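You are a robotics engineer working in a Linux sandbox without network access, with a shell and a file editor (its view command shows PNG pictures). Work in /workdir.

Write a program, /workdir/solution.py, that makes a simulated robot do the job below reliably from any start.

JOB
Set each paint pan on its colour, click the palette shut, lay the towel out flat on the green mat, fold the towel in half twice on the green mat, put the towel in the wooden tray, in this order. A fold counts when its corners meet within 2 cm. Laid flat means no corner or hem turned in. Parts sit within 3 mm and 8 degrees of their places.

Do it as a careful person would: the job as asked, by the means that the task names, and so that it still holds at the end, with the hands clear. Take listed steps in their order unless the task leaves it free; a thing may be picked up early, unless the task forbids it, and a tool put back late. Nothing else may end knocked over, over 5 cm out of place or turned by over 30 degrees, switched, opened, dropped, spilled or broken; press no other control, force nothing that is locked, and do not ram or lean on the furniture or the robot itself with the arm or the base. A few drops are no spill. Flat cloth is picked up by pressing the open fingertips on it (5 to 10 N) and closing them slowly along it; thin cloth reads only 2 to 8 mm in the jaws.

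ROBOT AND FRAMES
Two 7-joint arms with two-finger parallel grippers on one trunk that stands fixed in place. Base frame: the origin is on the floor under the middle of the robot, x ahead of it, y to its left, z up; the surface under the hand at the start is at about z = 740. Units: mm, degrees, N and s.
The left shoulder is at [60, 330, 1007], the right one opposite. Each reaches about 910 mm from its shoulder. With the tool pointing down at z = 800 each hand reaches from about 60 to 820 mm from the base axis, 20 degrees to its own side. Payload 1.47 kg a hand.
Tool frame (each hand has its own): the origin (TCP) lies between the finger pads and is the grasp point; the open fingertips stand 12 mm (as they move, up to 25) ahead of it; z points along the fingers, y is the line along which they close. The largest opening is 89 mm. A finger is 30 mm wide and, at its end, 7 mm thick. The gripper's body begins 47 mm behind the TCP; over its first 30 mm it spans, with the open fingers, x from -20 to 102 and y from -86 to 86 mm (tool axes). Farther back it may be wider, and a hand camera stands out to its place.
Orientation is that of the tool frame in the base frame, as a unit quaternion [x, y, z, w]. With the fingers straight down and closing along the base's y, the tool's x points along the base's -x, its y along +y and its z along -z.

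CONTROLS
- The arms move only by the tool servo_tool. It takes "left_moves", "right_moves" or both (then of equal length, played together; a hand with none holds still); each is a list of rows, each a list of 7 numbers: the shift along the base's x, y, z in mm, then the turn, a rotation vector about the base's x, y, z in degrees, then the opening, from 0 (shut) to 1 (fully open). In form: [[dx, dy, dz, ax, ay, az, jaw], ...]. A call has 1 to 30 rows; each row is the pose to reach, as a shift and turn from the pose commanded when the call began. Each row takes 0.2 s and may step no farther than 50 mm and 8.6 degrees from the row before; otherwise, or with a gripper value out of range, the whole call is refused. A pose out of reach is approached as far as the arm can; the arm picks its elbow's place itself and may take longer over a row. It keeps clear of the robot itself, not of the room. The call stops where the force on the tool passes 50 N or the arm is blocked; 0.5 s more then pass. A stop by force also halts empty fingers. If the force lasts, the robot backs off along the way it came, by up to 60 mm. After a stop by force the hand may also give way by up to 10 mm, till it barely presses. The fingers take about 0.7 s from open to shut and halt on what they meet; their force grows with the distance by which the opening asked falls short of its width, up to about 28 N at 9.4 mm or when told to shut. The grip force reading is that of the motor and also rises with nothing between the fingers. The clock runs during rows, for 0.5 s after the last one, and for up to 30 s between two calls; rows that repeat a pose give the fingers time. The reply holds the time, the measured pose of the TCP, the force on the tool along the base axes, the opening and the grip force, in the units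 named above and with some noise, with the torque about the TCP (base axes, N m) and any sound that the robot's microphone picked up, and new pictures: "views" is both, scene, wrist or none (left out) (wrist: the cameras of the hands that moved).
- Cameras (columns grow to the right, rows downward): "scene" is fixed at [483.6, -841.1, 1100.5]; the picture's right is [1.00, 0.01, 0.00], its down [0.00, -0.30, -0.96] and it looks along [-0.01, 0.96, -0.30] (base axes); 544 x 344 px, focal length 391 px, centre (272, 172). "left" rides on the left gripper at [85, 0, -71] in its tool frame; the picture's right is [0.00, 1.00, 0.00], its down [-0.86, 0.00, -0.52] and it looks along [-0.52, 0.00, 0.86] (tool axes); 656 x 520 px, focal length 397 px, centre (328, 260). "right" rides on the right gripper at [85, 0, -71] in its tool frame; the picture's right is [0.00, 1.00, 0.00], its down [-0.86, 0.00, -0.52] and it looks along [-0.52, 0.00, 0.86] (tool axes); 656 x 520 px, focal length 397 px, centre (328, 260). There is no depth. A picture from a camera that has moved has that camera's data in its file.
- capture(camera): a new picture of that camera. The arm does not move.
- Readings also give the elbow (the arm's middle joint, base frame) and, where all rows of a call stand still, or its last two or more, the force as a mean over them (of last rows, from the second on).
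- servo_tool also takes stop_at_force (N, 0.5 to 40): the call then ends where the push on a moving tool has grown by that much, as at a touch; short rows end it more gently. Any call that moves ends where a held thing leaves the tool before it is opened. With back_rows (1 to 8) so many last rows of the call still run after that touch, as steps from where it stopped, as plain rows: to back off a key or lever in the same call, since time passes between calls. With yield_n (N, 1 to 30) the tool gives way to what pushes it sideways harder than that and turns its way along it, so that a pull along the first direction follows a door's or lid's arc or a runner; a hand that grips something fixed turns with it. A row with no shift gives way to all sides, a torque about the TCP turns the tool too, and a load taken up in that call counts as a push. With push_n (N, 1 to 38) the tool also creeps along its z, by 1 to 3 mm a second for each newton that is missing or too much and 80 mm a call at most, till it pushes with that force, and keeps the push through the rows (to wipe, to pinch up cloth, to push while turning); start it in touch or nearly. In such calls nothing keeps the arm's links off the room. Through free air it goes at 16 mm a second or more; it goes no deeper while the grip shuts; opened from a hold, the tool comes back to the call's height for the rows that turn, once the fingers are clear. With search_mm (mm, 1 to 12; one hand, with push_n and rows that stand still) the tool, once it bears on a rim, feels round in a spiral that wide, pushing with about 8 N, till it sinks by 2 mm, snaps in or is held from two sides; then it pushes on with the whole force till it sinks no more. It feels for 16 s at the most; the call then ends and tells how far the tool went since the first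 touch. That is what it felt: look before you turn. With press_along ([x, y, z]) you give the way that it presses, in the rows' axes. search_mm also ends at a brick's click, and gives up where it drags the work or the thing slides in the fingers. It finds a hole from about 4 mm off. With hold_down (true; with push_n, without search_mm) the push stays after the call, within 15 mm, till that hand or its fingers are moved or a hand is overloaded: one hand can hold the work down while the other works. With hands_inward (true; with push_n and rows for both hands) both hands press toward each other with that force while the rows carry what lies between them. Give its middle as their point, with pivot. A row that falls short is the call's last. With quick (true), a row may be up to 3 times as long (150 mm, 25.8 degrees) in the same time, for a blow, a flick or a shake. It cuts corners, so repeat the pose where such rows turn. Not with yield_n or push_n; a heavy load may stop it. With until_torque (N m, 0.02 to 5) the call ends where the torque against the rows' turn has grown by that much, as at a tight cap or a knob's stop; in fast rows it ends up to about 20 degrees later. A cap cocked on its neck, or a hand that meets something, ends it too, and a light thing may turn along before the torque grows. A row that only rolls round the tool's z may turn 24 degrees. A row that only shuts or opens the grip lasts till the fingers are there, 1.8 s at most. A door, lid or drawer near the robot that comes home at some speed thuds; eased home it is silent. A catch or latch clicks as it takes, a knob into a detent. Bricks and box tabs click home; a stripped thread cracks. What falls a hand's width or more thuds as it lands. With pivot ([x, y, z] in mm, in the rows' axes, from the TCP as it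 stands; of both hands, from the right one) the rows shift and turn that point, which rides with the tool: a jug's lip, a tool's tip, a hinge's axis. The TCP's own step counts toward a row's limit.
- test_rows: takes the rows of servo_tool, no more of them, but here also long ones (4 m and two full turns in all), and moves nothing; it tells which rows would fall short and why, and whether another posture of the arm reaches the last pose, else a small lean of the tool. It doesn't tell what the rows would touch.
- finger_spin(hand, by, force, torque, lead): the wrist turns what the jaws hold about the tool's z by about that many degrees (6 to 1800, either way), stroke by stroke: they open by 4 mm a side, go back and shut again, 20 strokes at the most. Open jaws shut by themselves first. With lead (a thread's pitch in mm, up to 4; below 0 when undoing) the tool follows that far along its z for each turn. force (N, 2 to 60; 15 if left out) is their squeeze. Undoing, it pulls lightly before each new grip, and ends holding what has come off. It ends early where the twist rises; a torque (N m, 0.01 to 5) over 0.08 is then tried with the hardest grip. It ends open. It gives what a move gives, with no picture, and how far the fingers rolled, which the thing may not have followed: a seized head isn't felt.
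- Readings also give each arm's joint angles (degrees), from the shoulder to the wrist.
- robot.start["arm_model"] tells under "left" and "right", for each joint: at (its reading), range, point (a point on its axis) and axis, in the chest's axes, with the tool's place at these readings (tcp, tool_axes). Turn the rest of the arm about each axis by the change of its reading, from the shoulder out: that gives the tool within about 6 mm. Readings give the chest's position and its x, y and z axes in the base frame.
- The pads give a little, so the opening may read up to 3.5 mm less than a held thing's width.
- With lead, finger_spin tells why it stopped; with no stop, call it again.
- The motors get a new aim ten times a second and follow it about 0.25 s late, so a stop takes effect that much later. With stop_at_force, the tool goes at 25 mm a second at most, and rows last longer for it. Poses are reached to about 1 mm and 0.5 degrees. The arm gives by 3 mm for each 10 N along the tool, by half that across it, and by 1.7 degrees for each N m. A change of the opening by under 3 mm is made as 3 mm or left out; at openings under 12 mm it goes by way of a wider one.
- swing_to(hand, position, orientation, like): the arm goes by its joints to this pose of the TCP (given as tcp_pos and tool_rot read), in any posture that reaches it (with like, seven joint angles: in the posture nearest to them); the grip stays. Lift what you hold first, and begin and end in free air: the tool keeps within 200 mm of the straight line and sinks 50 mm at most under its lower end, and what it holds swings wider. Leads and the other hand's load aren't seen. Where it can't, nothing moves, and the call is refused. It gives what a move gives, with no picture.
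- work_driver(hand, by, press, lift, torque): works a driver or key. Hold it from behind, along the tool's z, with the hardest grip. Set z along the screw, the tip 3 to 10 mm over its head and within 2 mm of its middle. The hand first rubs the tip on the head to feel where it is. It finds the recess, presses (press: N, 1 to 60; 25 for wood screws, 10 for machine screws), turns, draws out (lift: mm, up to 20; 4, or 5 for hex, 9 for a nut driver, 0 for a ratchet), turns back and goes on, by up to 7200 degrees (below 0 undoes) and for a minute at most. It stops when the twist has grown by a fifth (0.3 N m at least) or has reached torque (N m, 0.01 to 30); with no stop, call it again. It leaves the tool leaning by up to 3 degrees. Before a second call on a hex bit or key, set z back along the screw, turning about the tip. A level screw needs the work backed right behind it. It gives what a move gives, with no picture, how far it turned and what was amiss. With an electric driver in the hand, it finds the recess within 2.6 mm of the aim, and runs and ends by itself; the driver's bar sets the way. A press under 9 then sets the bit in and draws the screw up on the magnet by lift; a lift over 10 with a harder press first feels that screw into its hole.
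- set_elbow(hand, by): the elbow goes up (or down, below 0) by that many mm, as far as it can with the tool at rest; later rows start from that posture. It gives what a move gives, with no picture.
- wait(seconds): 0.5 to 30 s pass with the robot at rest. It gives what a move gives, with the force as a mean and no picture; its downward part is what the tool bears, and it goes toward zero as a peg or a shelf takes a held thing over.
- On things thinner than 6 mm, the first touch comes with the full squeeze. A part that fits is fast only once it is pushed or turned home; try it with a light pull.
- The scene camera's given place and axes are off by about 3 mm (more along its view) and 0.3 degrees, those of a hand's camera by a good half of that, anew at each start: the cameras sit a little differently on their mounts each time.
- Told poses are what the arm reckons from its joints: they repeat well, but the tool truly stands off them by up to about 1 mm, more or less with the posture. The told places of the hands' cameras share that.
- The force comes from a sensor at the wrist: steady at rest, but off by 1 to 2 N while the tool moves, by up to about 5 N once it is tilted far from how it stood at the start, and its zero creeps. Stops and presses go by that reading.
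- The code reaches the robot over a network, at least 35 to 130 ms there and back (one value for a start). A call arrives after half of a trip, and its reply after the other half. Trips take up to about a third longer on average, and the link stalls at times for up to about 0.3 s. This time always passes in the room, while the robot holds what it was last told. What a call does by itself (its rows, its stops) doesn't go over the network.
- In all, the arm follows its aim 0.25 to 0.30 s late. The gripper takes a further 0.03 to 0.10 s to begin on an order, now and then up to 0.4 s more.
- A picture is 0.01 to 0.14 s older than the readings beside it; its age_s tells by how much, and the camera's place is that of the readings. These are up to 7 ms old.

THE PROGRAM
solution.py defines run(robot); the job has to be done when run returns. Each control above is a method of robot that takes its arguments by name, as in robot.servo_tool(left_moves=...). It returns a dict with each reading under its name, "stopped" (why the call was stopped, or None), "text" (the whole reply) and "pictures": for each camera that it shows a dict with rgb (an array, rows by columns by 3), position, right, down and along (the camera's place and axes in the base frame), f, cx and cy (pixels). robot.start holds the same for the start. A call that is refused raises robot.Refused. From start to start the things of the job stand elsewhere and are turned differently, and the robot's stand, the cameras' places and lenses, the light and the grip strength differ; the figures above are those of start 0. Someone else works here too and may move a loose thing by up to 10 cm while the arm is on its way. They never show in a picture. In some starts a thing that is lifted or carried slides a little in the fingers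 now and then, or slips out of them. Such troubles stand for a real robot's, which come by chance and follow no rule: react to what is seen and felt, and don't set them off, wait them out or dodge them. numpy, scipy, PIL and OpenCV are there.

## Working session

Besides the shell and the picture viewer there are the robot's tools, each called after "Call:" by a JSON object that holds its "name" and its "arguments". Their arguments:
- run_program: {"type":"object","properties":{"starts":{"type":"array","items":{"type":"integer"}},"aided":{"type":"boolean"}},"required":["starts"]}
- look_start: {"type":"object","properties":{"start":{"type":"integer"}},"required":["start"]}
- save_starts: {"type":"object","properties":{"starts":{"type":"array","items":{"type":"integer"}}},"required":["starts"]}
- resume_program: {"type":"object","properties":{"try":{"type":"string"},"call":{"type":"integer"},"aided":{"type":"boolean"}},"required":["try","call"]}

Start 0 reads:
clock: 0.0
left_tcp_pos: [446.6, 120.1, 1012.6]
left_tool_rot: [0.0, 1.0, 0.001, 0.0]
left_wrist_force: [0.0, 0.0, 0.0]
left_wrist_torque: [0.0, 0.0, 0.0]
left_opening: 88.8
left_finger_force: 0.1
left_joint angles: [40.8, -7.2, -11.6, 117.1, -1.6, 70.0, -150.2]
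left_elbow: [78.0, 329.0, 1304.0]
right_tcp_pos: [474.9, -244.5, 1017.2]
right_tool_rot: [0.0, 1.0, 0.0, 0.0]
right_wrist_force: [0.0, 0.0, 0.0]
right_wrist_torque: [0.0, 0.0, 0.0]
right_opening: 88.8
right_finger_force: 0.0
right_joint angles: [80.5, -23.1, -59.5, 119.0, -20.6, 74.3, -151.0]
right_elbow: [89.6, -426.8, 1286.9]
chest position: [-0.0, 0.0, 1007.0]
chest axes: [[1.0, 0.0, 0.0], [0.0, 1.0, 0.0], [0.0, 0.0, 1.0]]
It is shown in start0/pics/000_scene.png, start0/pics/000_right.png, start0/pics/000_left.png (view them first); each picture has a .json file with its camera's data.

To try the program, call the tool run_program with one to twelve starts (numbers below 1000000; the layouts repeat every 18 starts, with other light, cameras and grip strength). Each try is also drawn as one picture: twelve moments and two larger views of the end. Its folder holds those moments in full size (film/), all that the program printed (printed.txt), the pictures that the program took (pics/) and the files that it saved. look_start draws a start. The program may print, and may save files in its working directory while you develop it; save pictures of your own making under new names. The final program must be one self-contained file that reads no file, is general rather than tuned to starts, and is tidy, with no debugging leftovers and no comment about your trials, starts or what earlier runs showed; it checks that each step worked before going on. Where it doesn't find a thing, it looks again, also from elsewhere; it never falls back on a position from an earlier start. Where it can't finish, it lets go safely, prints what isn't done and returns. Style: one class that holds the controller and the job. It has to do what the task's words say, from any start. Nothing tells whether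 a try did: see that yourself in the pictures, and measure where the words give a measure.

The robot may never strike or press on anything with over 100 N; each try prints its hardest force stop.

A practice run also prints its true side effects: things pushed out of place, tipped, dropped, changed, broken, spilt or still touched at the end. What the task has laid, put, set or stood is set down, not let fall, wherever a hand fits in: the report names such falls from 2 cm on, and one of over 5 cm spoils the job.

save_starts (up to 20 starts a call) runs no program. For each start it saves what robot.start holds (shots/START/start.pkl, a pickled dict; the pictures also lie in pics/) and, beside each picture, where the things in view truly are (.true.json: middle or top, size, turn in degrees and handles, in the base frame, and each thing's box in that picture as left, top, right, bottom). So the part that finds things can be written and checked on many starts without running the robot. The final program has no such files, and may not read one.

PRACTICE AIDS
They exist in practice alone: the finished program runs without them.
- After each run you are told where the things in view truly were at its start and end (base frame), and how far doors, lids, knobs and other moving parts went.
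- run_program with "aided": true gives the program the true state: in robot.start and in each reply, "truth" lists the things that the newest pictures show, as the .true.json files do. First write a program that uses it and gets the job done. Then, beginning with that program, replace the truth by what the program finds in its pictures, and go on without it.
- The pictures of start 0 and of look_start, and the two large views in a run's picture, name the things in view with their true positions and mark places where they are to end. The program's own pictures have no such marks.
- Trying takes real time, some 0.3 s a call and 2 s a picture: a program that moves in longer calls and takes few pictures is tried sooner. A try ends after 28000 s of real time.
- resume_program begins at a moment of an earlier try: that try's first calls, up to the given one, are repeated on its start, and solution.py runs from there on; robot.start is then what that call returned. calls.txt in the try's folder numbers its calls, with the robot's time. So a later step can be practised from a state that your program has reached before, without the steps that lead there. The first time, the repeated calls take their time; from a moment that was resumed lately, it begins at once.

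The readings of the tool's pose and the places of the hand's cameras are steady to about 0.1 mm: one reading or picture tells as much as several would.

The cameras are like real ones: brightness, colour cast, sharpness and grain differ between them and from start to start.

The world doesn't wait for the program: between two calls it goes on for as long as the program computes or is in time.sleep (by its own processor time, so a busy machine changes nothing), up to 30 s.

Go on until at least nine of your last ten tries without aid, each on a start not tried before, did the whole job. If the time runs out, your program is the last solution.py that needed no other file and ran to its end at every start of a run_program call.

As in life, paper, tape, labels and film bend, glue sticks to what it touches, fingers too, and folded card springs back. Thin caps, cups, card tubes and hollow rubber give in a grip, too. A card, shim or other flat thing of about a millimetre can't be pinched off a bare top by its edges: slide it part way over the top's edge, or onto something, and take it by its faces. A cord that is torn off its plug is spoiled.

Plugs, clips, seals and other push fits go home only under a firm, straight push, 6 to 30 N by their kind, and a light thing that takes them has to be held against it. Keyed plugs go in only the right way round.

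```bash
cd /workdir; ls -laR . | head -50; cat start0/pics/*.json; nproc; free -g; python3 -c "import sys,cv2,numpy,scipy;print(sys.version,cv2.__version__,numpy.__version__,scipy.__version__)"
```

```text
.:
total 16
drwxr-xr-x  4 agent agent 4096 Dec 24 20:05 .
drwxr-xr-x 22 root  root  4096 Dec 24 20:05 ..
drwxr-xr-x  2 agent agent 4096 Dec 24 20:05 pics
drwxr-xr-x  3 agent agent 4096 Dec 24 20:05 start0

./pics:
total 8
drwxr-xr-x 2 agent agent 4096 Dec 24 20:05 .
drwxr-xr-x 4 agent agent 4096 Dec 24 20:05 ..

./start0:
total 12
drwxr-xr-x 3 agent agent 4096 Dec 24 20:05 .
drwxr-xr-x 4 agent agent 4096 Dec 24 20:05 ..
drwxr-xr-x 2 agent agent 4096 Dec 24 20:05 pics

./start0/pics:
total 1144
drwxr-xr-x 2 agent agent   4096 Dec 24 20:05 .
drwxr-xr-x 3 agent agent   4096 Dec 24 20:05 ..
-rw-r--r-- 1 agent agent    190 Jan  1  1970 000_left.json
-rw-r--r-- 1 agent agent 421924 Jan  1  1970 000_left.png
-rw-r--r-- 1 agent agent    192 Jan  1  1970 000_right.json
-rw-r--r-- 1 agent agent 404097 Jan  1  1970 000_right.png
-rw-r--r-- 1 agent agent    192 Jan  1  1970 000_scene.json
-rw-r--r-- 1 agent agent 316511 Jan  1  1970 000_scene.png
{"position": [362.0, 118.9, 1082.3], "right": [0.0002, 1.0, 0.0017], "down": [0.857, -0.001, 0.5153], "along": [0.5153, 0.0013, -0.857], "f": 397.0, "cx": 328.0, "cy": 260.0, "age_s": 0.039}{"position": [389.3, -243.4, 1089.2], "right": [-0.0001, 1.0, -0.0001], "down": [0.8568, 0.0002, 0.5157], "along": [0.5157, 0.0, -0.8568], "f": 397.0, "cx": 328.0, "cy": 260.0, "age_s": 0.036}{"position": [483.6, -841.1, 1100.5], "right": [1.0, 0.0069, 0.0], "down": [0.002, -0.2954, -0.9554], "along": [-0.0066, 0.9553, -0.2954], "f": 391.0, "cx": 272.0, "cy": 172.0, "age_s": 0.045}2
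               total        used        free      shared  buff/cache   available
Mem:               3           0           3           0           0           3
Swap:              0           0           0
3.13.15 (main, Aug  5 2026, 12:25:43) [GCC 15.3.0] 4.12.0 2.3.5 1.16.1
```

View /workdir/start0/pics/000_scene.png

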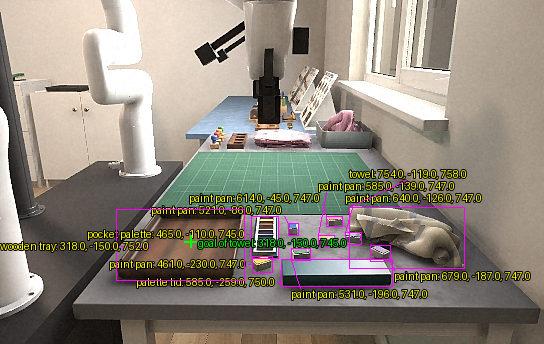

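View /workdir/start0/pics/000_right.png

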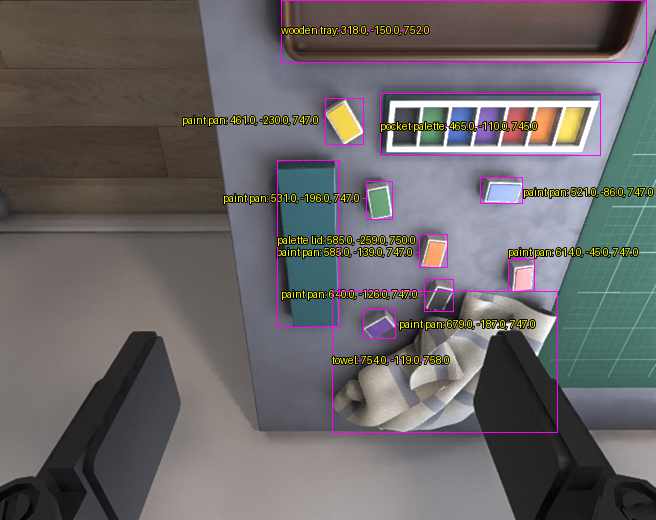

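View /workdir/start0/pics/000_left.png

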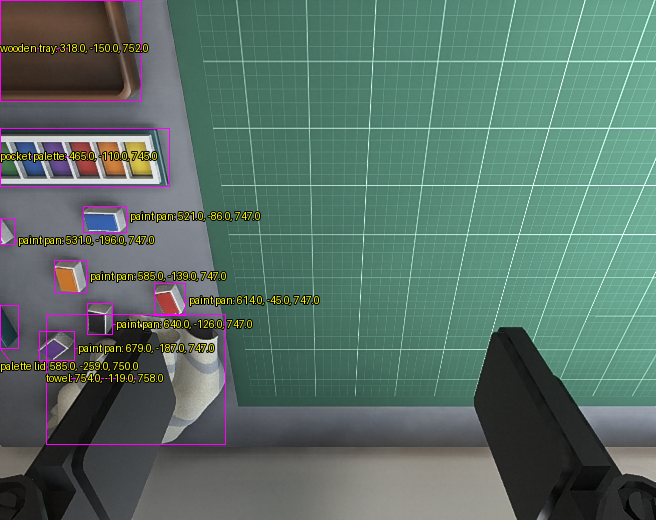

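Call:
{"name": "save_starts", "arguments": {"starts": [0,1,2,3,4,5,6,7,8,9,10,11,12,13,14,15,16,17]}}

```text
shots/0: start.pkl, pics/000_scene.true.json, pics/000_right.true.json, pics/000_left.true.json
shots/1: start.pkl, pics/000_scene.true.json, pics/000_right.true.json, pics/000_left.true.json
shots/2: start.pkl, pics/000_scene.true.json, pics/000_right.true.json, pics/000_left.true.json
shots/3: start.pkl, pics/000_scene.true.json, pics/000_right.true.json, pics/000_left.true.json
shots/4: start.pkl, pics/000_scene.true.json, pics/000_right.true.json, pics/000_left.true.json
shots/5: start.pkl, pics/000_scene.true.json, pics/000_right.true.json, pics/000_left.true.json
shots/6: start.pkl, pics/000_scene.true.json, pics/000_right.true.json, pics/000_left.true.json
shots/7: start.pkl, pics/000_scene.true.json, pics/000_right.true.json, pics/000_left.true.json
shots/8: start.pkl, pics/000_scene.true.json, pics/000_right.true.json, pics/000_left.true.json
shots/9: start.pkl, pics/000_scene.true.json, pics/000_right.true.json, pics/000_left.true.json
shots/10: start.pkl, pics/000_scene.true.json, pics/000_right.true.json, pics/000_left.true.json
shots/11: start.pkl, pics/000_scene.true.json, pics/000_right.true.json, pics/000_left.true.json
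shots/12: start.pkl, pics/000_scene.true.json, pics/000_right.true.json, pics/000_left.true.json
shots/13: start.pkl, pics/000_scene.true.json, pics/000_right.true.json, pics/000_left.true.json
shots/14: start.pkl, pics/000_scene.true.json, pics/000_right.true.json, pics/000_left.true.json
shots/15: start.pkl, pics/000_scene.true.json, pics/000_right.true.json, pics/000_left.true.json
shots/16: start.pkl, pics/000_scene.true.json, pics/000_right.true.json, pics/000_left.true.json
shots/17: start.pkl, pics/000_scene.true.json, pics/000_right.true.json, pics/000_left.true.json
```

```bash
cd /workdir; ls -la shots/0 shots/0/pics; cat shots/0/pics/000_right.true.json; echo; cat shots/0/pics/000_scene.true.json; python3 -c "
import pickle
s=pickle.load(open('shots/0/start.pkl','rb'))
for k,v in s.items():
    if k!='pictures': print(k,':',v)
print({k:{a:(b if a!='rgb' else b.shape) for a,b in v.items()} for k,v in s['pictures'].items()})
"
```

```text
shots/0:
total 2564
drwxr-xr-x  3 agent agent    4096 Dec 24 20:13 .
drwxr-xr-x 20 agent agent    4096 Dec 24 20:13 ..
drwxr-xr-x  2 agent agent    4096 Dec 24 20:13 pics
-rw-r--r--  1 agent agent 2612792 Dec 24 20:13 start.pkl

shots/0/pics:
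total 1152
drwxr-xr-x 2 agent agent   4096 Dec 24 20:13 .
drwxr-xr-x 3 agent agent   4096 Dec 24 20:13 ..
-rw-r--r-- 1 agent agent    190 Jan  1  1970 000_left.json
-rw-r--r-- 1 agent agent 419599 Jan  1  1970 000_left.png
-rw-r--r-- 1 agent agent   2197 Jan  1  1970 000_left.true.json
-rw-r--r-- 1 agent agent    192 Jan  1  1970 000_right.json
-rw-r--r-- 1 agent agent 405970 Jan  1  1970 000_right.png
-rw-r--r-- 1 agent agent   2240 Jan  1  1970 000_right.true.json
-rw-r--r-- 1 agent agent    192 Jan  1  1970 000_scene.json
-rw-r--r-- 1 agent agent 314386 Jan  1  1970 000_scene.png
-rw-r--r-- 1 agent agent   2245 Jan  1  1970 000_scene.true.json
{"time_s": 0.0, "things": [{"name": "pocket palette", "centre": [465.0, -110.0, 745.0], "size": [176.0, 50.0, 11.0], "yaw": -90.0, "tilt": 0, "foot_top_z": [740.0, 751.0], "box": [380, 93, 600, 155]}, {"name": "paint pan", "centre": [521.0, -86.0, 747.0], "size": [19.0, 30.0, 15.0], "yaw": -2.0, "tilt": 0, "foot_top_z": [740.0, 755.0], "box": [480, 177, 522, 203]}, {"name": "paint pan", "centre": [461.0, -230.0, 747.0], "size": [19.0, 30.0, 15.0], "yaw": 122.0, "tilt": 0, "foot_top_z": [740.0, 755.0], "box": [325, 98, 363, 144]}, {"name": "paint pan", "centre": [640.0, -126.0, 747.0], "size": [19.0, 30.0, 15.0], "yaw": -105.0, "tilt": 0, "foot_top_z": [740.0, 755.0], "box": [424, 279, 453, 311]}, {"name": "paint pan", "centre": [531.0, -196.0, 747.0], "size": [19.0, 30.0, 15.0], "yaw": -78.0, "tilt": 0, "foot_top_z": [740.0, 755.0], "box": [366, 181, 392, 219]}, {"name": "paint pan", "centre": [614.0, -45.0, 747.0], "size": [19.0, 30.0, 15.0], "yaw": 100.0, "tilt": 0, "foot_top_z": [740.0, 755.0], "box": [508, 259, 534, 291]}, {"name": "paint pan", "centre": [585.0, -139.0, 747.0], "size": [19.0, 30.0, 15.0], "yaw": -96.0, "tilt":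 0, "foot_top_z": [740.0, 755.0], "box": [419, 234, 447, 267]}, {"name": "paint pan", "centre": [679.0, -187.0, 747.0], "size": [19.0, 30.0, 15.0], "yaw": -143.0, "tilt": 0, "foot_top_z": [740.0, 755.0], "box": [363, 309, 395, 338]}, {"name": "palette lid", "centre": [585.0, -259.0, 750.0], "size": [176.0, 50.0, 20.0], "yaw": -178.0, "tilt": 0, "foot_top_z": [740.0, 759.0], "box": [277, 160, 339, 327]}, {"name": "towel", "centre": [754.0, -119.0, 758.0], "corners": [[638.0, -95.0, 744.0], [807.0, -238.0, 750.0], [844.0, -93.0, 749.0], [659.0, -1.0, 753.0]], "top_z": 798.0, "own_corners": [[761.0, -69.0, 754.0], [821.0, -216.0, 741.0], [757.0, -147.0, 772.0], [662.0, -9.0, 741.0]], "lies_open": 0.26, "box": [332, 291, 557, 432]}, {"name": "green mat", "top": [490.0, 305.0, 742.0], "size": [600.0, 600.0], "yaw": 90.0}, {"name": "cloth tray", "top": [318.0, -150.0, 745.0], "size": [240.0, 185.0], "yaw": -90.0}, {"name": "wooden tray", "centre": [318.0, -150.0, 752.0], "size": [250.0, 195.0, 25.0], "yaw": -90.0, "tilt": 0, "foot_top_z": [740.0, 765.0], "box": [281, 0, 646, 62]}]}
{"time_s": 0.0, "things": [{"name": "pocket palette", "centre": [465.0, -110.0, 745.0], "size": [176.0, 50.0, 11.0], "yaw": -90.0, "tilt": 0, "foot_top_z": [740.0, 751.0], "box": [251, 216, 278, 258]}, {"name": "paint pan", "centre": [521.0, -86.0, 747.0], "size": [19.0, 30.0, 15.0], "yaw": -2.0, "tilt": 0, "foot_top_z": [740.0, 755.0], "box": [288, 223, 298, 235]}, {"name": "paint pan", "centre": [461.0, -230.0, 747.0], "size": [19.0, 30.0, 15.0], "yaw": 122.0, "tilt": 0, "foot_top_z": [740.0, 755.0], "box": [252, 256, 272, 272]}, {"name": "paint pan", "centre": [640.0, -126.0, 747.0], "size": [19.0, 30.0, 15.0], "yaw": -105.0, "tilt": 0, "foot_top_z": [740.0, 755.0], "box": [345, 232, 361, 244]},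 {"name": "paint pan", "centre": [531.0, -196.0, 747.0], "size": [19.0, 30.0, 15.0], "yaw": -78.0, "tilt": 0, "foot_top_z": [740.0, 755.0], "box": [291, 248, 310, 260]}, {"name": "paint pan", "centre": [614.0, -45.0, 747.0], "size": [19.0, 30.0, 15.0], "yaw": 100.0, "tilt": 0, "foot_top_z": [740.0, 755.0], "box": [326, 216, 342, 226]}, {"name": "paint pan", "centre": [585.0, -139.0, 747.0], "size": [19.0, 30.0, 15.0], "yaw": -96.0, "tilt": 0, "foot_top_z": [740.0, 755.0], "box": [318, 235, 334, 246]}, {"name": "paint pan", "centre": [679.0, -187.0, 747.0], "size": [19.0, 30.0, 15.0], "yaw": -143.0, "tilt": 0, "foot_top_z": [740.0, 755.0], "box": [370, 245, 390, 261]}, {"name": "palette lid", "centre": [585.0, -259.0, 750.0], "size": [176.0, 50.0, 20.0], "yaw": -178.0, "tilt": 0, "foot_top_z": [740.0, 759.0], "box": [281, 259, 392, 286]}, {"name": "towel", "centre": [754.0, -119.0, 758.0], "corners": [[638.0, -95.0, 744.0], [807.0, -238.0, 750.0], [844.0, -93.0, 749.0], [659.0, -1.0, 753.0]], "top_z": 798.0, "own_corners": [[761.0, -69.0, 754.0], [821.0, -216.0, 741.0], [757.0, -147.0, 772.0], [662.0, -9.0, 741.0]], "lies_open": 0.26, "box": [349, 207, 464, 268]}, {"name": "green mat", "top": [490.0, 305.0, 742.0], "size": [600.0, 600.0], "yaw": 90.0}, {"name": "cloth tray", "top": [318.0, -150.0, 745.0], "size": [240.0, 185.0], "yaw": -90.0}, {"name": "wooden tray", "centre": [318.0, -150.0, 752.0], "size": [250.0, 195.0, 25.0], "yaw": -90.0, "tilt": 0, "foot_top_z": [740.0, 765.0], "box": [116, 209, 244, 280]}]}stopped : None
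text : clock: 0.0
left_tcp_pos: [446.6, 120.1, 1012.6]
left_tool_rot: [0.0, 1.0, 0.001, 0.0]
left_wrist_force: [0.0, 0.0, 0.0]
left_wrist_torque: [0.0, 0.0, 0.0]
left_opening: 88.8
left_finger_force: 0.1
left_joint angles: [40.8, -7.2, -11.6, 117.1, -1.6, 70.0, -150.2]
left_elbow: [78.0, 329.0, 1304.0]
right_tcp_pos: [474.9, -244.5, 1017.2]
right_tool_rot: [0.0, 1.0, 0.0, 0.0]
right_wrist_force: [0.0, 0.0, 0.0]
right_wrist_torque: [0.0, 0.0, 0.0]
right_opening: 88.8
right_finger_force: 0.0
right_joint angles: [80.5, -23.1, -59.5, 119.0, -20.6, 74.3, -151.0]
right_elbow: [89.6, -426.8, 1286.9]
chest position: [-0.0, 0.0, 1007.0]
chest axes: [[1.0, 0.0, 0.0], [0.0, 1.0, 0.0], [0.0, 0.0, 1.0]]
clock : 0.0
left_tcp_pos : [446.6, 120.1, 1012.6]
left_tool_rot : [0.0, 1.0, 0.001, 0.0]
left_wrist_force : [0.0, 0.0, 0.0]
left_wrist_torque : [0.0, 0.0, 0.0]
left_opening : 88.8
left_finger_force : 0.1
left_joint angles : [40.8, -7.2, -11.6, 117.1, -1.6, 70.0, -150.2]
left_elbow : [78.0, 329.0, 1304.0]
right_tcp_pos : [474.9, -244.5, 1017.2]
right_tool_rot : [0.0, 1.0, 0.0, 0.0]
right_wrist_force : [0.0, 0.0, 0.0]
right_wrist_torque : [0.0, 0.0, 0.0]
right_opening : 88.8
right_finger_force : 0.0
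right_joint angles : [80.5, -23.1, -59.5, 119.0, -20.6, 74.3, -151.0]
right_elbow : [89.6, -426.8, 1286.9]
chest position : [-0.0, 0.0, 1007.0]
chest axes : [[1.0, 0.0, 0.0], [0.0, 1.0, 0.0], [0.0, 0.0, 1.0]]
arm_model : {'left': {'at': [40.81, -7.18, -11.62, 117.11, -1.59, 70.01, -150.21], 'range': [[-175.0, 175.0], [-116.0, 118.0], [-175.0, 175.0], [-3.0, 181.0], [-175.0, 175.0], [-95.0, 178.0], [-175.0, 175.0]], 'point': [[60.0, 330.0, 0.0], [60.0, 330.0, 0.0], [32.3, 353.9, 290.7], [77.8, 328.6, 297.1], [381.1, 157.3, 252.4], [381.1, 157.3, 252.4], [446.9, 119.6, 155.3]], 'axis': [[0.0, 0.0, -1.0], [0.6535, 0.7569, 0.0], [0.0946, -0.0817, -0.9922], [0.4888, 0.872, -0.0252], [-0.8151, 0.4668, 0.3431], [0.4973, 0.8676, 0.0008], [0.0008, -0.0014, 1.0]], 'slides': [False, False, False, False, False, False, False], 'tcp': [446.8, 119.9, 5.5], 'tool_axes': [[-1.0, 0.0005, 0.0008], [0.0005, 1.0, 0.0014], [-0.0008, 0.0014, -1.0]]}, 'right': {'at': [80.53, -23.15, -59.46, 118.97, -20.6, 74.33, -150.98], 'range': [[-175.0, 175.0], [-116.0, 118.0], [-175.0, 175.0], [-3.0, 181.0], [-175.0, 175.0], [-95.0, 178.0], [-175.0, 175.0]], 'point': [[60.0, -330.0, 0.0], [60.0, -330.0, 0.0], [41.1, -443.6, 269.4], [89.7, -426.9, 279.9], [408.4, -281.2, 257.1], [408.4, -281.2, 257.1], [474.8, -244.3, 160.0]], 'axis': [[0.0, 0.0, 1.0], [-0.9864, 0.1645, 0.0], [-0.0647, -0.3878, 0.9195], [-0.371, 0.8647, 0.3386], [0.8418, 0.4671, -0.2706], [-0.4852, 0.8744, -0.0001], [-0.0003, -0.0003, -1.0]], 'slides': [False, False, False, False, False, False, False], 'tcp': [474.8, -244.4, 10.2], 'tool_axes': [[-1.0, -0.0001, 0.0003], [-0.0001, 1.0, -0.0003], [-0.0003, -0.0003, -1.0]]}}
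{'scene': {'position': array([ 483.6, -841.1, 1100.5]), 'right': array([1.    , 0.0069, 0.    ]), 'down': array([ 0.002 , -0.2954, -0.9554]), 'along': array([-0.0066,  0.9553, -0.2954]), 'f': 391.0, 'cx': 272.0, 'cy': 172.0, 'age_s': 0.045, 'rgb': (344, 544, 3)}, 'right': {'position': array([ 389.3, -243.4, 1089.2]), 'right': array([-1.e-04,  1.e+00, -1.e-04]), 'down': array([8.568e-01, 2.000e-04, 5.157e-01]), 'along': array([ 0.5157,  0.    , -0.8568]), 'f': 397.0, 'cx': 328.0, 'cy': 260.0, 'age_s': 0.036, 'rgb': (520, 656, 3)}, 'left': {'position': array([ 362. ,  118.9, 1082.3]), 'right': array([2.0e-04, 1.0e+00, 1.7e-03]), 'down': array([ 0.857 , -0.001 ,  0.5153]), 'along': array([ 0.5153,  0.0013, -0.857 ]), 'f': 397.0, 'cx': 328.0, 'cy': 260.0, 'age_s': 0.039, 'rgb': (520, 656, 3)}}
```

```bash
cd /workdir; mkdir -p tmp; cat > tmp/mont.py <<'E'
import pickle,cv2,numpy as np,json
for name,cam in (('r','right'),('s','scene'),('l','left')):
  for part in (0,1):
    ims=[]
    for i in range(part*9,part*9+9):
        s=pickle.load(open(f'shots/{i}/start.pkl','rb'))
        im=s['pictures'][cam]['rgb'][:,:,::-1].copy()
        cv2.putText(im,str(i),(5,25),0,0.8,(0,0,255),2)
        ims.append(im)
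    cv2.imwrite(f'tmp/m_{name}{part}.png',np.vstack([np.hstack(ims[j*3:j*3+3]) for j in range(3)]))
for i in range(18):
    s=pickle.load(open(f'shots/{i}/start.pkl','rb'))
    print(i,s['left_tcp_pos'],s['right_tcp_pos'],s['chest position'],s['pictures']['scene']['position'],s['pictures']['scene']['f'],s['pictures']['right']['f'],s['pictures']['left']['f'])
    th={}
    for c in ('scene','right','left'):
        for t in json.load(open(f'shots/{i}/pics/000_{c}.true.json'))['things']:
            th[(t['name'],str(t.get('centre',t.get('top'))))]=t
    for t in th.values():
        if t['name']!='paint pan': print('   ',t['name'],t.get('centre',t.get('top')),t.get('size'),t.get('yaw'),t.get('lies_open',''),t.get('top_z',''))
    print('    pans',[(t['centre'][:2],t['yaw']) for t in th.values() if t['name']=='paint pan'], {str(t['size']) for t in th.values() if t['name']=='paint pan'})
E
python3 tmp/mont.py
```

```text
0 [446.6, 120.1, 1012.6] [474.9, -244.5, 1017.2] [-0.0, 0.0, 1007.0] [ 483.6 -841.1 1100.5] 391.0 397.0 397.0
    pocket palette [465.0, -110.0, 745.0] [176.0, 50.0, 11.0] -90.0  
    palette lid [585.0, -259.0, 750.0] [176.0, 50.0, 20.0] -178.0  
    towel [754.0, -119.0, 758.0] None None 0.26 798.0
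    green mat [490.0, 305.0, 742.0] [600.0, 600.0] 90.0  
    cloth tray [318.0, -150.0, 745.0] [240.0, 185.0] -90.0  
    wooden tray [318.0, -150.0, 752.0] [250.0, 195.0, 25.0] -90.0  
    pans [([521.0, -86.0], -2.0), ([461.0, -230.0], 122.0), ([640.0, -126.0], -105.0), ([531.0, -196.0], -78.0), ([614.0, -45.0], 100.0), ([585.0, -139.0], -96.0), ([679.0, -187.0], -143.0)] {'[19.0, 30.0, 15.0]'}
1 [487.0, 69.3, 996.0] [404.0, -285.8, 1061.8] [-0.0, -0.2, 1006.9] [ 313.4 1000.8 1324. ] 367.3 397.0 397.0
    pocket palette [517.0, -116.0, 747.0] [176.0, 50.0, 11.0] -96.0  
    palette lid [591.0, -335.0, 750.0] [176.0, 50.0, 20.0] 2.0  
    towel [826.0, -130.0, 758.0] None None 0.27 797.0
    green mat [540.0, 255.0, 742.0] [600.0, 600.0] 90.0  
    cloth tray [368.0, -200.0, 745.0] [240.0, 185.0] -90.0  
    wooden tray [368.0, -200.0, 752.0] [250.0, 195.0, 25.0] -90.0  
    pans [([602.0, -154.0], -149.0), ([668.0, -65.0], -131.0), ([720.0, -211.0], -93.0), ([567.0, -265.0], -78.0), ([587.0, -88.0], -101.0), ([641.0, -228.0], -9.0), ([656.0, -133.0], -54.0)] {'[19.0, 30.0, 15.0]'}
2 [451.6, 99.0, 1004.5] [398.2, -237.0, 1083.7] [-0.0, 0.1, 1007.0] [ 511.8 -875.6 1062.4] 395.7 397.0 397.0
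    pocket palette [465.0, -110.0, 745.0] [176.0, 50.0, 11.0] -90.0  
    palette lid [653.0, -283.0, 750.0] [176.0, 50.0, 20.0] 6.0  
    towel [775.0, -122.0, 758.0] None None 0.25 799.0
    green mat [490.0, 305.0, 742.0] [600.0, 600.0] 90.0  
    cloth tray [318.0, -150.0, 745.0] [240.0, 185.0] -90.0  
    wooden tray [318.0, -150.0, 752.0] [250.0, 195.0, 25.0] -90.0  
    pans [([548.0, -9.0], 131.0), ([558.0, -68.0], -116.0), ([569.0, -197.0], -134.0), ([393.0, -322.0], -129.0), ([621.0, -6.0], 137.0), ([557.0, -113.0], -86.0), ([465.0, -228.0], 90.0)] {'[19.0, 30.0, 15.0]'}
3 [387.8, 56.3, 1049.1] [424.5, -322.9, 1022.4] [0.0, 0.0, 1006.9] [  46.4 -814.9 1284.1] 472.6 397.0 397.0
    pocket palette [465.0, -210.0, 745.0] [176.0, 50.0, 11.0] -90.0  
    palette lid [539.0, -392.0, 750.0] [176.0, 50.0, 20.0] 7.0  
    towel [754.0, -219.0, 758.0] None None 0.26 798.0
    green mat [490.0, 205.0, 742.0] [600.0, 600.0] 90.0  
    cloth tray [318.0, -250.0, 745.0] [240.0, 185.0] -90.0  
    wooden tray [318.0, -250.0, 752.0] [250.0, 195.0, 25.0] -90.0  
    pans [([624.0, -243.0], -102.0), ([545.0, -157.0], -104.0), ([559.0, -228.0], -78.0), ([545.0, -320.0], 92.0), ([585.0, -109.0], 140.0), ([525.0, -109.0], 117.0), ([561.0, -272.0], 103.0)] {'[19.0, 30.0, 15.0]'}
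4 [443.9, 131.3, 1026.8] [540.8, -329.6, 981.8] [0.0, 0.1, 1006.9] [ 165.7 -809.8 1141.2] 472.6 397.0 397.0
    pocket palette [471.0, -124.0, 745.0] [176.0, 50.0, 11.0] -91.0  
    palette lid [548.0, -273.0, 750.0] [176.0, 50.0, 20.0] -13.0  
    towel [777.0, -121.0, 758.0] None None 0.25 797.0
    green mat [490.0, 305.0, 742.0] [600.0, 600.0] 90.0  
    cloth tray [318.0, -150.0, 745.0] [240.0, 185.0] -90.0  
    wooden tray [318.0, -150.0, 752.0] [250.0, 195.0, 25.0] -90.0  
    pans [([542.0, -45.0], -80.0), ([534.0, -91.0], -100.0), ([532.0, -135.0], -87.0), ([559.0, -180.0], -37.0), ([628.0, -9.0], 30.0), ([602.0, -98.0], -64.0), ([612.0, -195.0], 14.0)] {'[19.0, 30.0, 15.0]'}
5 [433.1, 163.2, 1066.4] [486.7, -315.9, 1008.4] [-0.2, -0.0, 1007.1] [ 815.4 1072.6 1098.6] 447.7 397.0 397.0
    pocket palette [465.0, -110.0, 745.0] [176.0, 50.0, 11.0] -90.0  
    palette lid [608.0, -281.0, 750.0] [176.0, 50.0, 20.0] -7.0  
    towel [771.0, -118.0, 757.0] None None 0.25 797.0
    green mat [490.0, 305.0, 742.0] [600.0, 600.0] 90.0  
    cloth tray [318.0, -150.0, 745.0] [240.0, 185.0] -90.0  
    wooden tray [318.0, -150.0, 752.0] [250.0, 195.0, 25.0] -90.0  
    pans [([556.0, -48.0], -87.0), ([635.0, -132.0], 30.0), ([527.0, -91.0], -128.0), ([546.0, -147.0], -32.0), ([483.0, -249.0], 70.0), ([591.0, -7.0], 81.0), ([601.0, -190.0], 18.0)] {'[19.0, 30.0, 15.0]'}
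6 [458.1, 65.6, 1011.9] [387.9, -251.9, 1083.6] [0.1, 0.1, 1007.2] [ 423.1 -875.6 1306.2] 399.3 397.0 397.0
    pocket palette [519.0, -202.0, 745.0] [176.0, 50.0, 11.0] -94.0  
    palette lid [576.0, -361.0, 750.0] [176.0, 50.0, 20.0] -6.0  
    towel [833.0, -211.0, 757.0] None None 0.25 799.0
    green mat [540.0, 205.0, 742.0] [600.0, 600.0] 90.0  
    cloth tray [368.0, -250.0, 745.0] [240.0, 185.0] -90.0  
    wooden tray [368.0, -250.0, 752.0] [250.0, 195.0, 25.0] -90.0  
    pans [([681.0, -111.0], -98.0), ([676.0, -174.0], -177.0), ([582.0, -236.0], -87.0), ([595.0, -278.0], -79.0), ([698.0, -384.0], 176.0), ([659.0, -254.0], -102.0), ([587.0, -129.0], 77.0)] {'[19.0, 30.0, 15.0]'}
7 [388.9, 45.3, 1048.6] [383.8, -258.5, 1063.7] [-0.1, 0.0, 1007.2] [ 767.4  954.6 1241. ] 472.1 397.0 397.0
    pocket palette [460.0, -229.0, 745.0] [176.0, 50.0, 11.0] -88.0  
    palette lid [587.0, -386.0, 750.0] [176.0, 50.0, 20.0] -174.0  
    towel [759.0, -215.0, 757.0] None None 0.28 792.0
    green mat [490.0, 205.0, 742.0] [600.0, 600.0] 90.0  
    cloth tray [318.0, -250.0, 745.0] [240.0, 185.0] -90.0  
    wooden tray [318.0, -250.0, 752.0] [250.0, 195.0, 25.0] -90.0  
    pans [([498.0, -109.0], -110.0), ([523.0, -165.0], -88.0), ([550.0, -116.0], 168.0), ([532.0, -241.0], -63.0), ([619.0, -303.0], 134.0), ([601.0, -145.0], -78.0), ([611.0, -204.0], -68.0)] {'[19.0, 30.0, 15.0]'}
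8 [566.7, 25.6, 993.7] [429.3, -357.2, 1008.5] [-0.1, 0.0, 1007.0] [ 774.2  919.4 1262.7] 472.6 397.0 397.0
    pocket palette [465.0, -260.0, 745.0] [176.0, 50.0, 11.0] -90.0  
    palette lid [568.0, -400.0, 750.0] [176.0, 50.0, 20.0] 0.0  
    towel [759.0, -222.0, 757.0] None None 0.26 794.0
    green mat [490.0, 155.0, 742.0] [600.0, 600.0] 90.0  
    cloth tray [318.0, -300.0, 745.0] [240.0, 185.0] -90.0  
    wooden tray [318.0, -300.0, 752.0] [250.0, 195.0, 25.0] -90.0  
    pans [([522.0, -208.0], -89.0), ([529.0, -255.0], 24.0), ([636.0, -307.0], -73.0), ([706.0, -352.0], 116.0), ([577.0, -216.0], 101.0), ([600.0, -167.0], -162.0), ([585.0, -324.0], -102.0)] {'[19.0, 30.0, 15.0]'}
9 [517.8, 21.9, 999.9] [508.1, -402.5, 997.6] [-0.1, -0.0, 1007.0] [  54.6 -809.7 1288.3] 425.1 397.0 397.0
    pocket palette [465.0, -210.0, 745.0] [176.0, 50.0, 11.0] -90.0  
    palette lid [535.0, -360.0, 750.0] [176.0, 50.0, 20.0] 0.0  
    towel [780.0, -256.0, 757.0] None None 0.26 797.0
    green mat [490.0, 205.0, 742.0] [600.0, 600.0] 90.0  
    cloth tray [318.0, -250.0, 745.0] [240.0, 185.0] -90.0  
    wooden tray [318.0, -250.0, 752.0] [250.0, 195.0, 25.0] -90.0  
    pans [([532.0, -112.0], -57.0), ([636.0, -241.0], -93.0), ([441.0, -409.0], 95.0), ([546.0, -268.0], 108.0), ([701.0, -304.0], 119.0), ([537.0, -197.0], 89.0), ([612.0, -152.0], -102.0)] {'[19.0, 30.0, 15.0]'}
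10 [462.5, 17.8, 1068.7] [436.3, -392.0, 1020.9] [0.1, 0.0, 1007.0] [ 563.1  971.6 1313. ] 423.3 397.0 397.0
    pocket palette [465.0, -210.0, 745.0] [176.0, 50.0, 11.0] -90.0  
    palette lid [537.0, -348.0, 750.0] [176.0, 50.0, 20.0] -1.0  
    towel [777.0, -199.0, 759.0] None None 0.25 796.0
    green mat [490.0, 205.0, 742.0] [600.0, 600.0] 90.0  
    cloth tray [318.0, -250.0, 745.0] [240.0, 185.0] -90.0  
    wooden tray [318.0, -250.0, 752.0] [250.0, 195.0, 25.0] -90.0  
    pans [([563.0, -108.0], 154.0), ([625.0, -112.0], 13.0), ([493.0, -413.0], -92.0), ([555.0, -191.0], 72.0), ([614.0, -197.0], 82.0), ([585.0, -272.0], -108.0), ([529.0, -259.0], 124.0)] {'[19.0, 30.0, 15.0]'}
11 [456.3, 74.3, 1025.8] [415.4, -398.5, 1062.4] [0.2, 0.0, 1007.1] [ 172.9  939.2 1307.1] 351.6 397.0 397.0
    pocket palette [465.0, -210.0, 745.0] [176.0, 50.0, 11.0] -90.0  
    palette lid [604.0, -334.0, 750.0] [176.0, 50.0, 20.0] 9.0  
    towel [776.0, -204.0, 758.0] None None 0.25 800.0
    green mat [490.0, 205.0, 742.0] [600.0, 600.0] 90.0  
    cloth tray [318.0, -250.0, 745.0] [240.0, 185.0] -90.0  
    wooden tray [318.0, -250.0, 752.0] [250.0, 195.0, 25.0] -90.0  
    pans [([527.0, -108.0], -81.0), ([525.0, -167.0], -105.0), ([534.0, -267.0], -88.0), ([456.0, -343.0], -176.0), ([591.0, -148.0], -103.0), ([613.0, -202.0], -90.0), ([532.0, -215.0], -140.0)] {'[19.0, 30.0, 15.0]'}
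12 [450.1, 107.6, 987.2] [465.7, -331.1, 1054.0] [0.1, 0.1, 1007.1] [ 100.6 -827.2 1166.5] 472.6 397.0 397.0
    pocket palette [468.0, -165.0, 745.0] [176.0, 50.0, 11.0] -86.0  
    palette lid [647.0, -331.0, 750.0] [176.0, 50.0, 20.0] 13.0  
    towel [754.0, -169.0, 758.0] None None 0.26 798.0
    green mat [490.0, 255.0, 742.0] [600.0, 600.0] 90.0  
    cloth tray [318.0, -200.0, 745.0] [240.0, 185.0] -90.0  
    wooden tray [318.0, -200.0, 752.0] [250.0, 195.0, 25.0] -90.0  
    pans [([543.0, -113.0], -75.0), ([488.0, -293.0], -176.0), ([541.0, -228.0], -44.0), ([626.0, -175.0], 6.0), ([557.0, -167.0], -96.0), ([535.0, -64.0], -10.0), ([606.0, -223.0], -58.0)] {'[19.0, 30.0, 15.0]'}
13 [436.3, 154.2, 1047.6] [554.5, -323.7, 975.4] [0.1, -0.1, 1006.9] [ 233.4 1072.7 1248.3] 384.9 397.0 397.0
    pocket palette [465.0, -110.0, 745.0] [176.0, 50.0, 11.0] -90.0  
    palette lid [535.0, -260.0, 750.0] [176.0, 50.0, 20.0] 0.0  
    towel [775.0, -71.0, 762.0] None None 0.25 809.0
    green mat [490.0, 305.0, 742.0] [600.0, 600.0] 90.0  
    cloth tray [318.0, -150.0, 745.0] [240.0, 185.0] -90.0  
    wooden tray [318.0, -150.0, 752.0] [250.0, 195.0, 25.0] -90.0  
    pans [([530.0, -30.0], -96.0), ([603.0, -103.0], 164.0), ([526.0, -153.0], 85.0), ([582.0, -9.0], 73.0), ([521.0, -69.0], -98.0), ([608.0, -316.0], 97.0), ([604.0, -188.0], 117.0)] {'[19.0, 30.0, 15.0]'}
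14 [388.8, 47.4, 1060.7] [421.9, -401.3, 1068.0] [0.0, -0.2, 1007.1] [ 248.6  954.  1109.2] 420.5 397.0 397.0
    pocket palette [518.0, -255.0, 745.0] [176.0, 50.0, 11.0] -90.0  
    palette lid [676.0, -438.0, 750.0] [176.0, 50.0, 20.0] -176.0  
    towel [804.0, -269.0, 758.0] None None 0.26 798.0
    green mat [540.0, 155.0, 742.0] [600.0, 600.0] 90.0  
    cloth tray [368.0, -300.0, 745.0] [240.0, 185.0] -90.0  
    wooden tray [368.0, -300.0, 752.0] [250.0, 195.0, 25.0] -90.0  
    pans [([538.0, -437.0], -94.0), ([679.0, -160.0], -93.0), ([651.0, -273.0], 43.0), ([595.0, -305.0], -64.0), ([597.0, -245.0], -77.0), ([629.0, -179.0], -51.0), ([639.0, -361.0], 148.0)] {'[19.0, 30.0, 15.0]'}
15 [448.7, 113.1, 1001.4] [549.5, -298.7, 983.8] [0.0, -0.1, 1007.2] [ -64.3 1364.7 1216.5] 472.6 397.0 397.0
    pocket palette [459.0, -96.0, 745.0] [176.0, 50.0, 11.0] -90.0  
    palette lid [535.0, -260.0, 750.0] [176.0, 50.0, 20.0] 0.0  
    towel [760.0, -79.0, 755.0] None None 0.26 791.0
    green mat [490.0, 305.0, 742.0] [600.0, 600.0] 90.0  
    cloth tray [318.0, -150.0, 745.0] [240.0, 185.0] -90.0  
    wooden tray [318.0, -150.0, 752.0] [250.0, 195.0, 25.0] -90.0  
    pans [([527.0, -61.0], -96.0), ([472.0, -323.0], 3.0), ([534.0, -123.0], -74.0), ([517.0, -188.0], 36.0), ([591.0, -64.0], -81.0), ([612.0, -146.0], -89.0), ([697.0, -201.0], 93.0)] {'[19.0, 30.0, 15.0]'}
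16 [462.1, 18.9, 1019.3] [450.4, -455.8, 1036.4] [0.0, -0.0, 1007.0] [ 395.6 1015.6 1192.3] 426.3 397.0 397.0
    pocket palette [461.0, -192.0, 745.0] [176.0, 50.0, 11.0] -88.0  
    palette lid [537.0, -342.0, 750.0] [176.0, 50.0, 20.0] -2.0  
    towel [774.0, -226.0, 757.0] None None 0.28 797.0
    green mat [490.0, 205.0, 742.0] [600.0, 600.0] 90.0  
    cloth tray [318.0, -250.0, 745.0] [240.0, 185.0] -90.0  
    wooden tray [318.0, -250.0, 752.0] [250.0, 195.0, 25.0] -90.0  
    pans [([552.0, -199.0], -153.0), ([580.0, -117.0], -40.0), ([722.0, -397.0], 93.0), ([647.0, -419.0], -114.0), ([549.0, -263.0], -59.0), ([514.0, -417.0], -165.0), ([605.0, -165.0], 72.0)] {'[19.0, 30.0, 15.0]'}
17 [437.1, 277.5, 991.8] [449.8, -107.9, 1032.4] [-0.1, 0.1, 1006.9] [ 695.8 -696.4 1223.8] 393.1 397.0 397.0
    pocket palette [465.0, -10.0, 745.0] [176.0, 50.0, 11.0] -90.0  
    palette lid [562.0, -146.0, 750.0] [176.0, 50.0, 20.0] 2.0  
    towel [758.0, 4.0, 759.0] None None 0.26 799.0
    green mat [490.0, 405.0, 742.0] [600.0, 600.0] 90.0  
    cloth tray [318.0, -50.0, 745.0] [240.0, 185.0] -90.0  
    wooden tray [318.0, -50.0, 752.0] [250.0, 195.0, 25.0] -90.0  
    pans [([554.0, 90.0], 70.0), ([619.0, 84.0], -86.0), ([592.0, -210.0], -66.0), ([634.0, -33.0], 32.0), ([531.0, 22.0], 47.0), ([610.0, 27.0], -96.0), ([581.0, -72.0], -79.0)] {'[19.0, 30.0, 15.0]'}
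```

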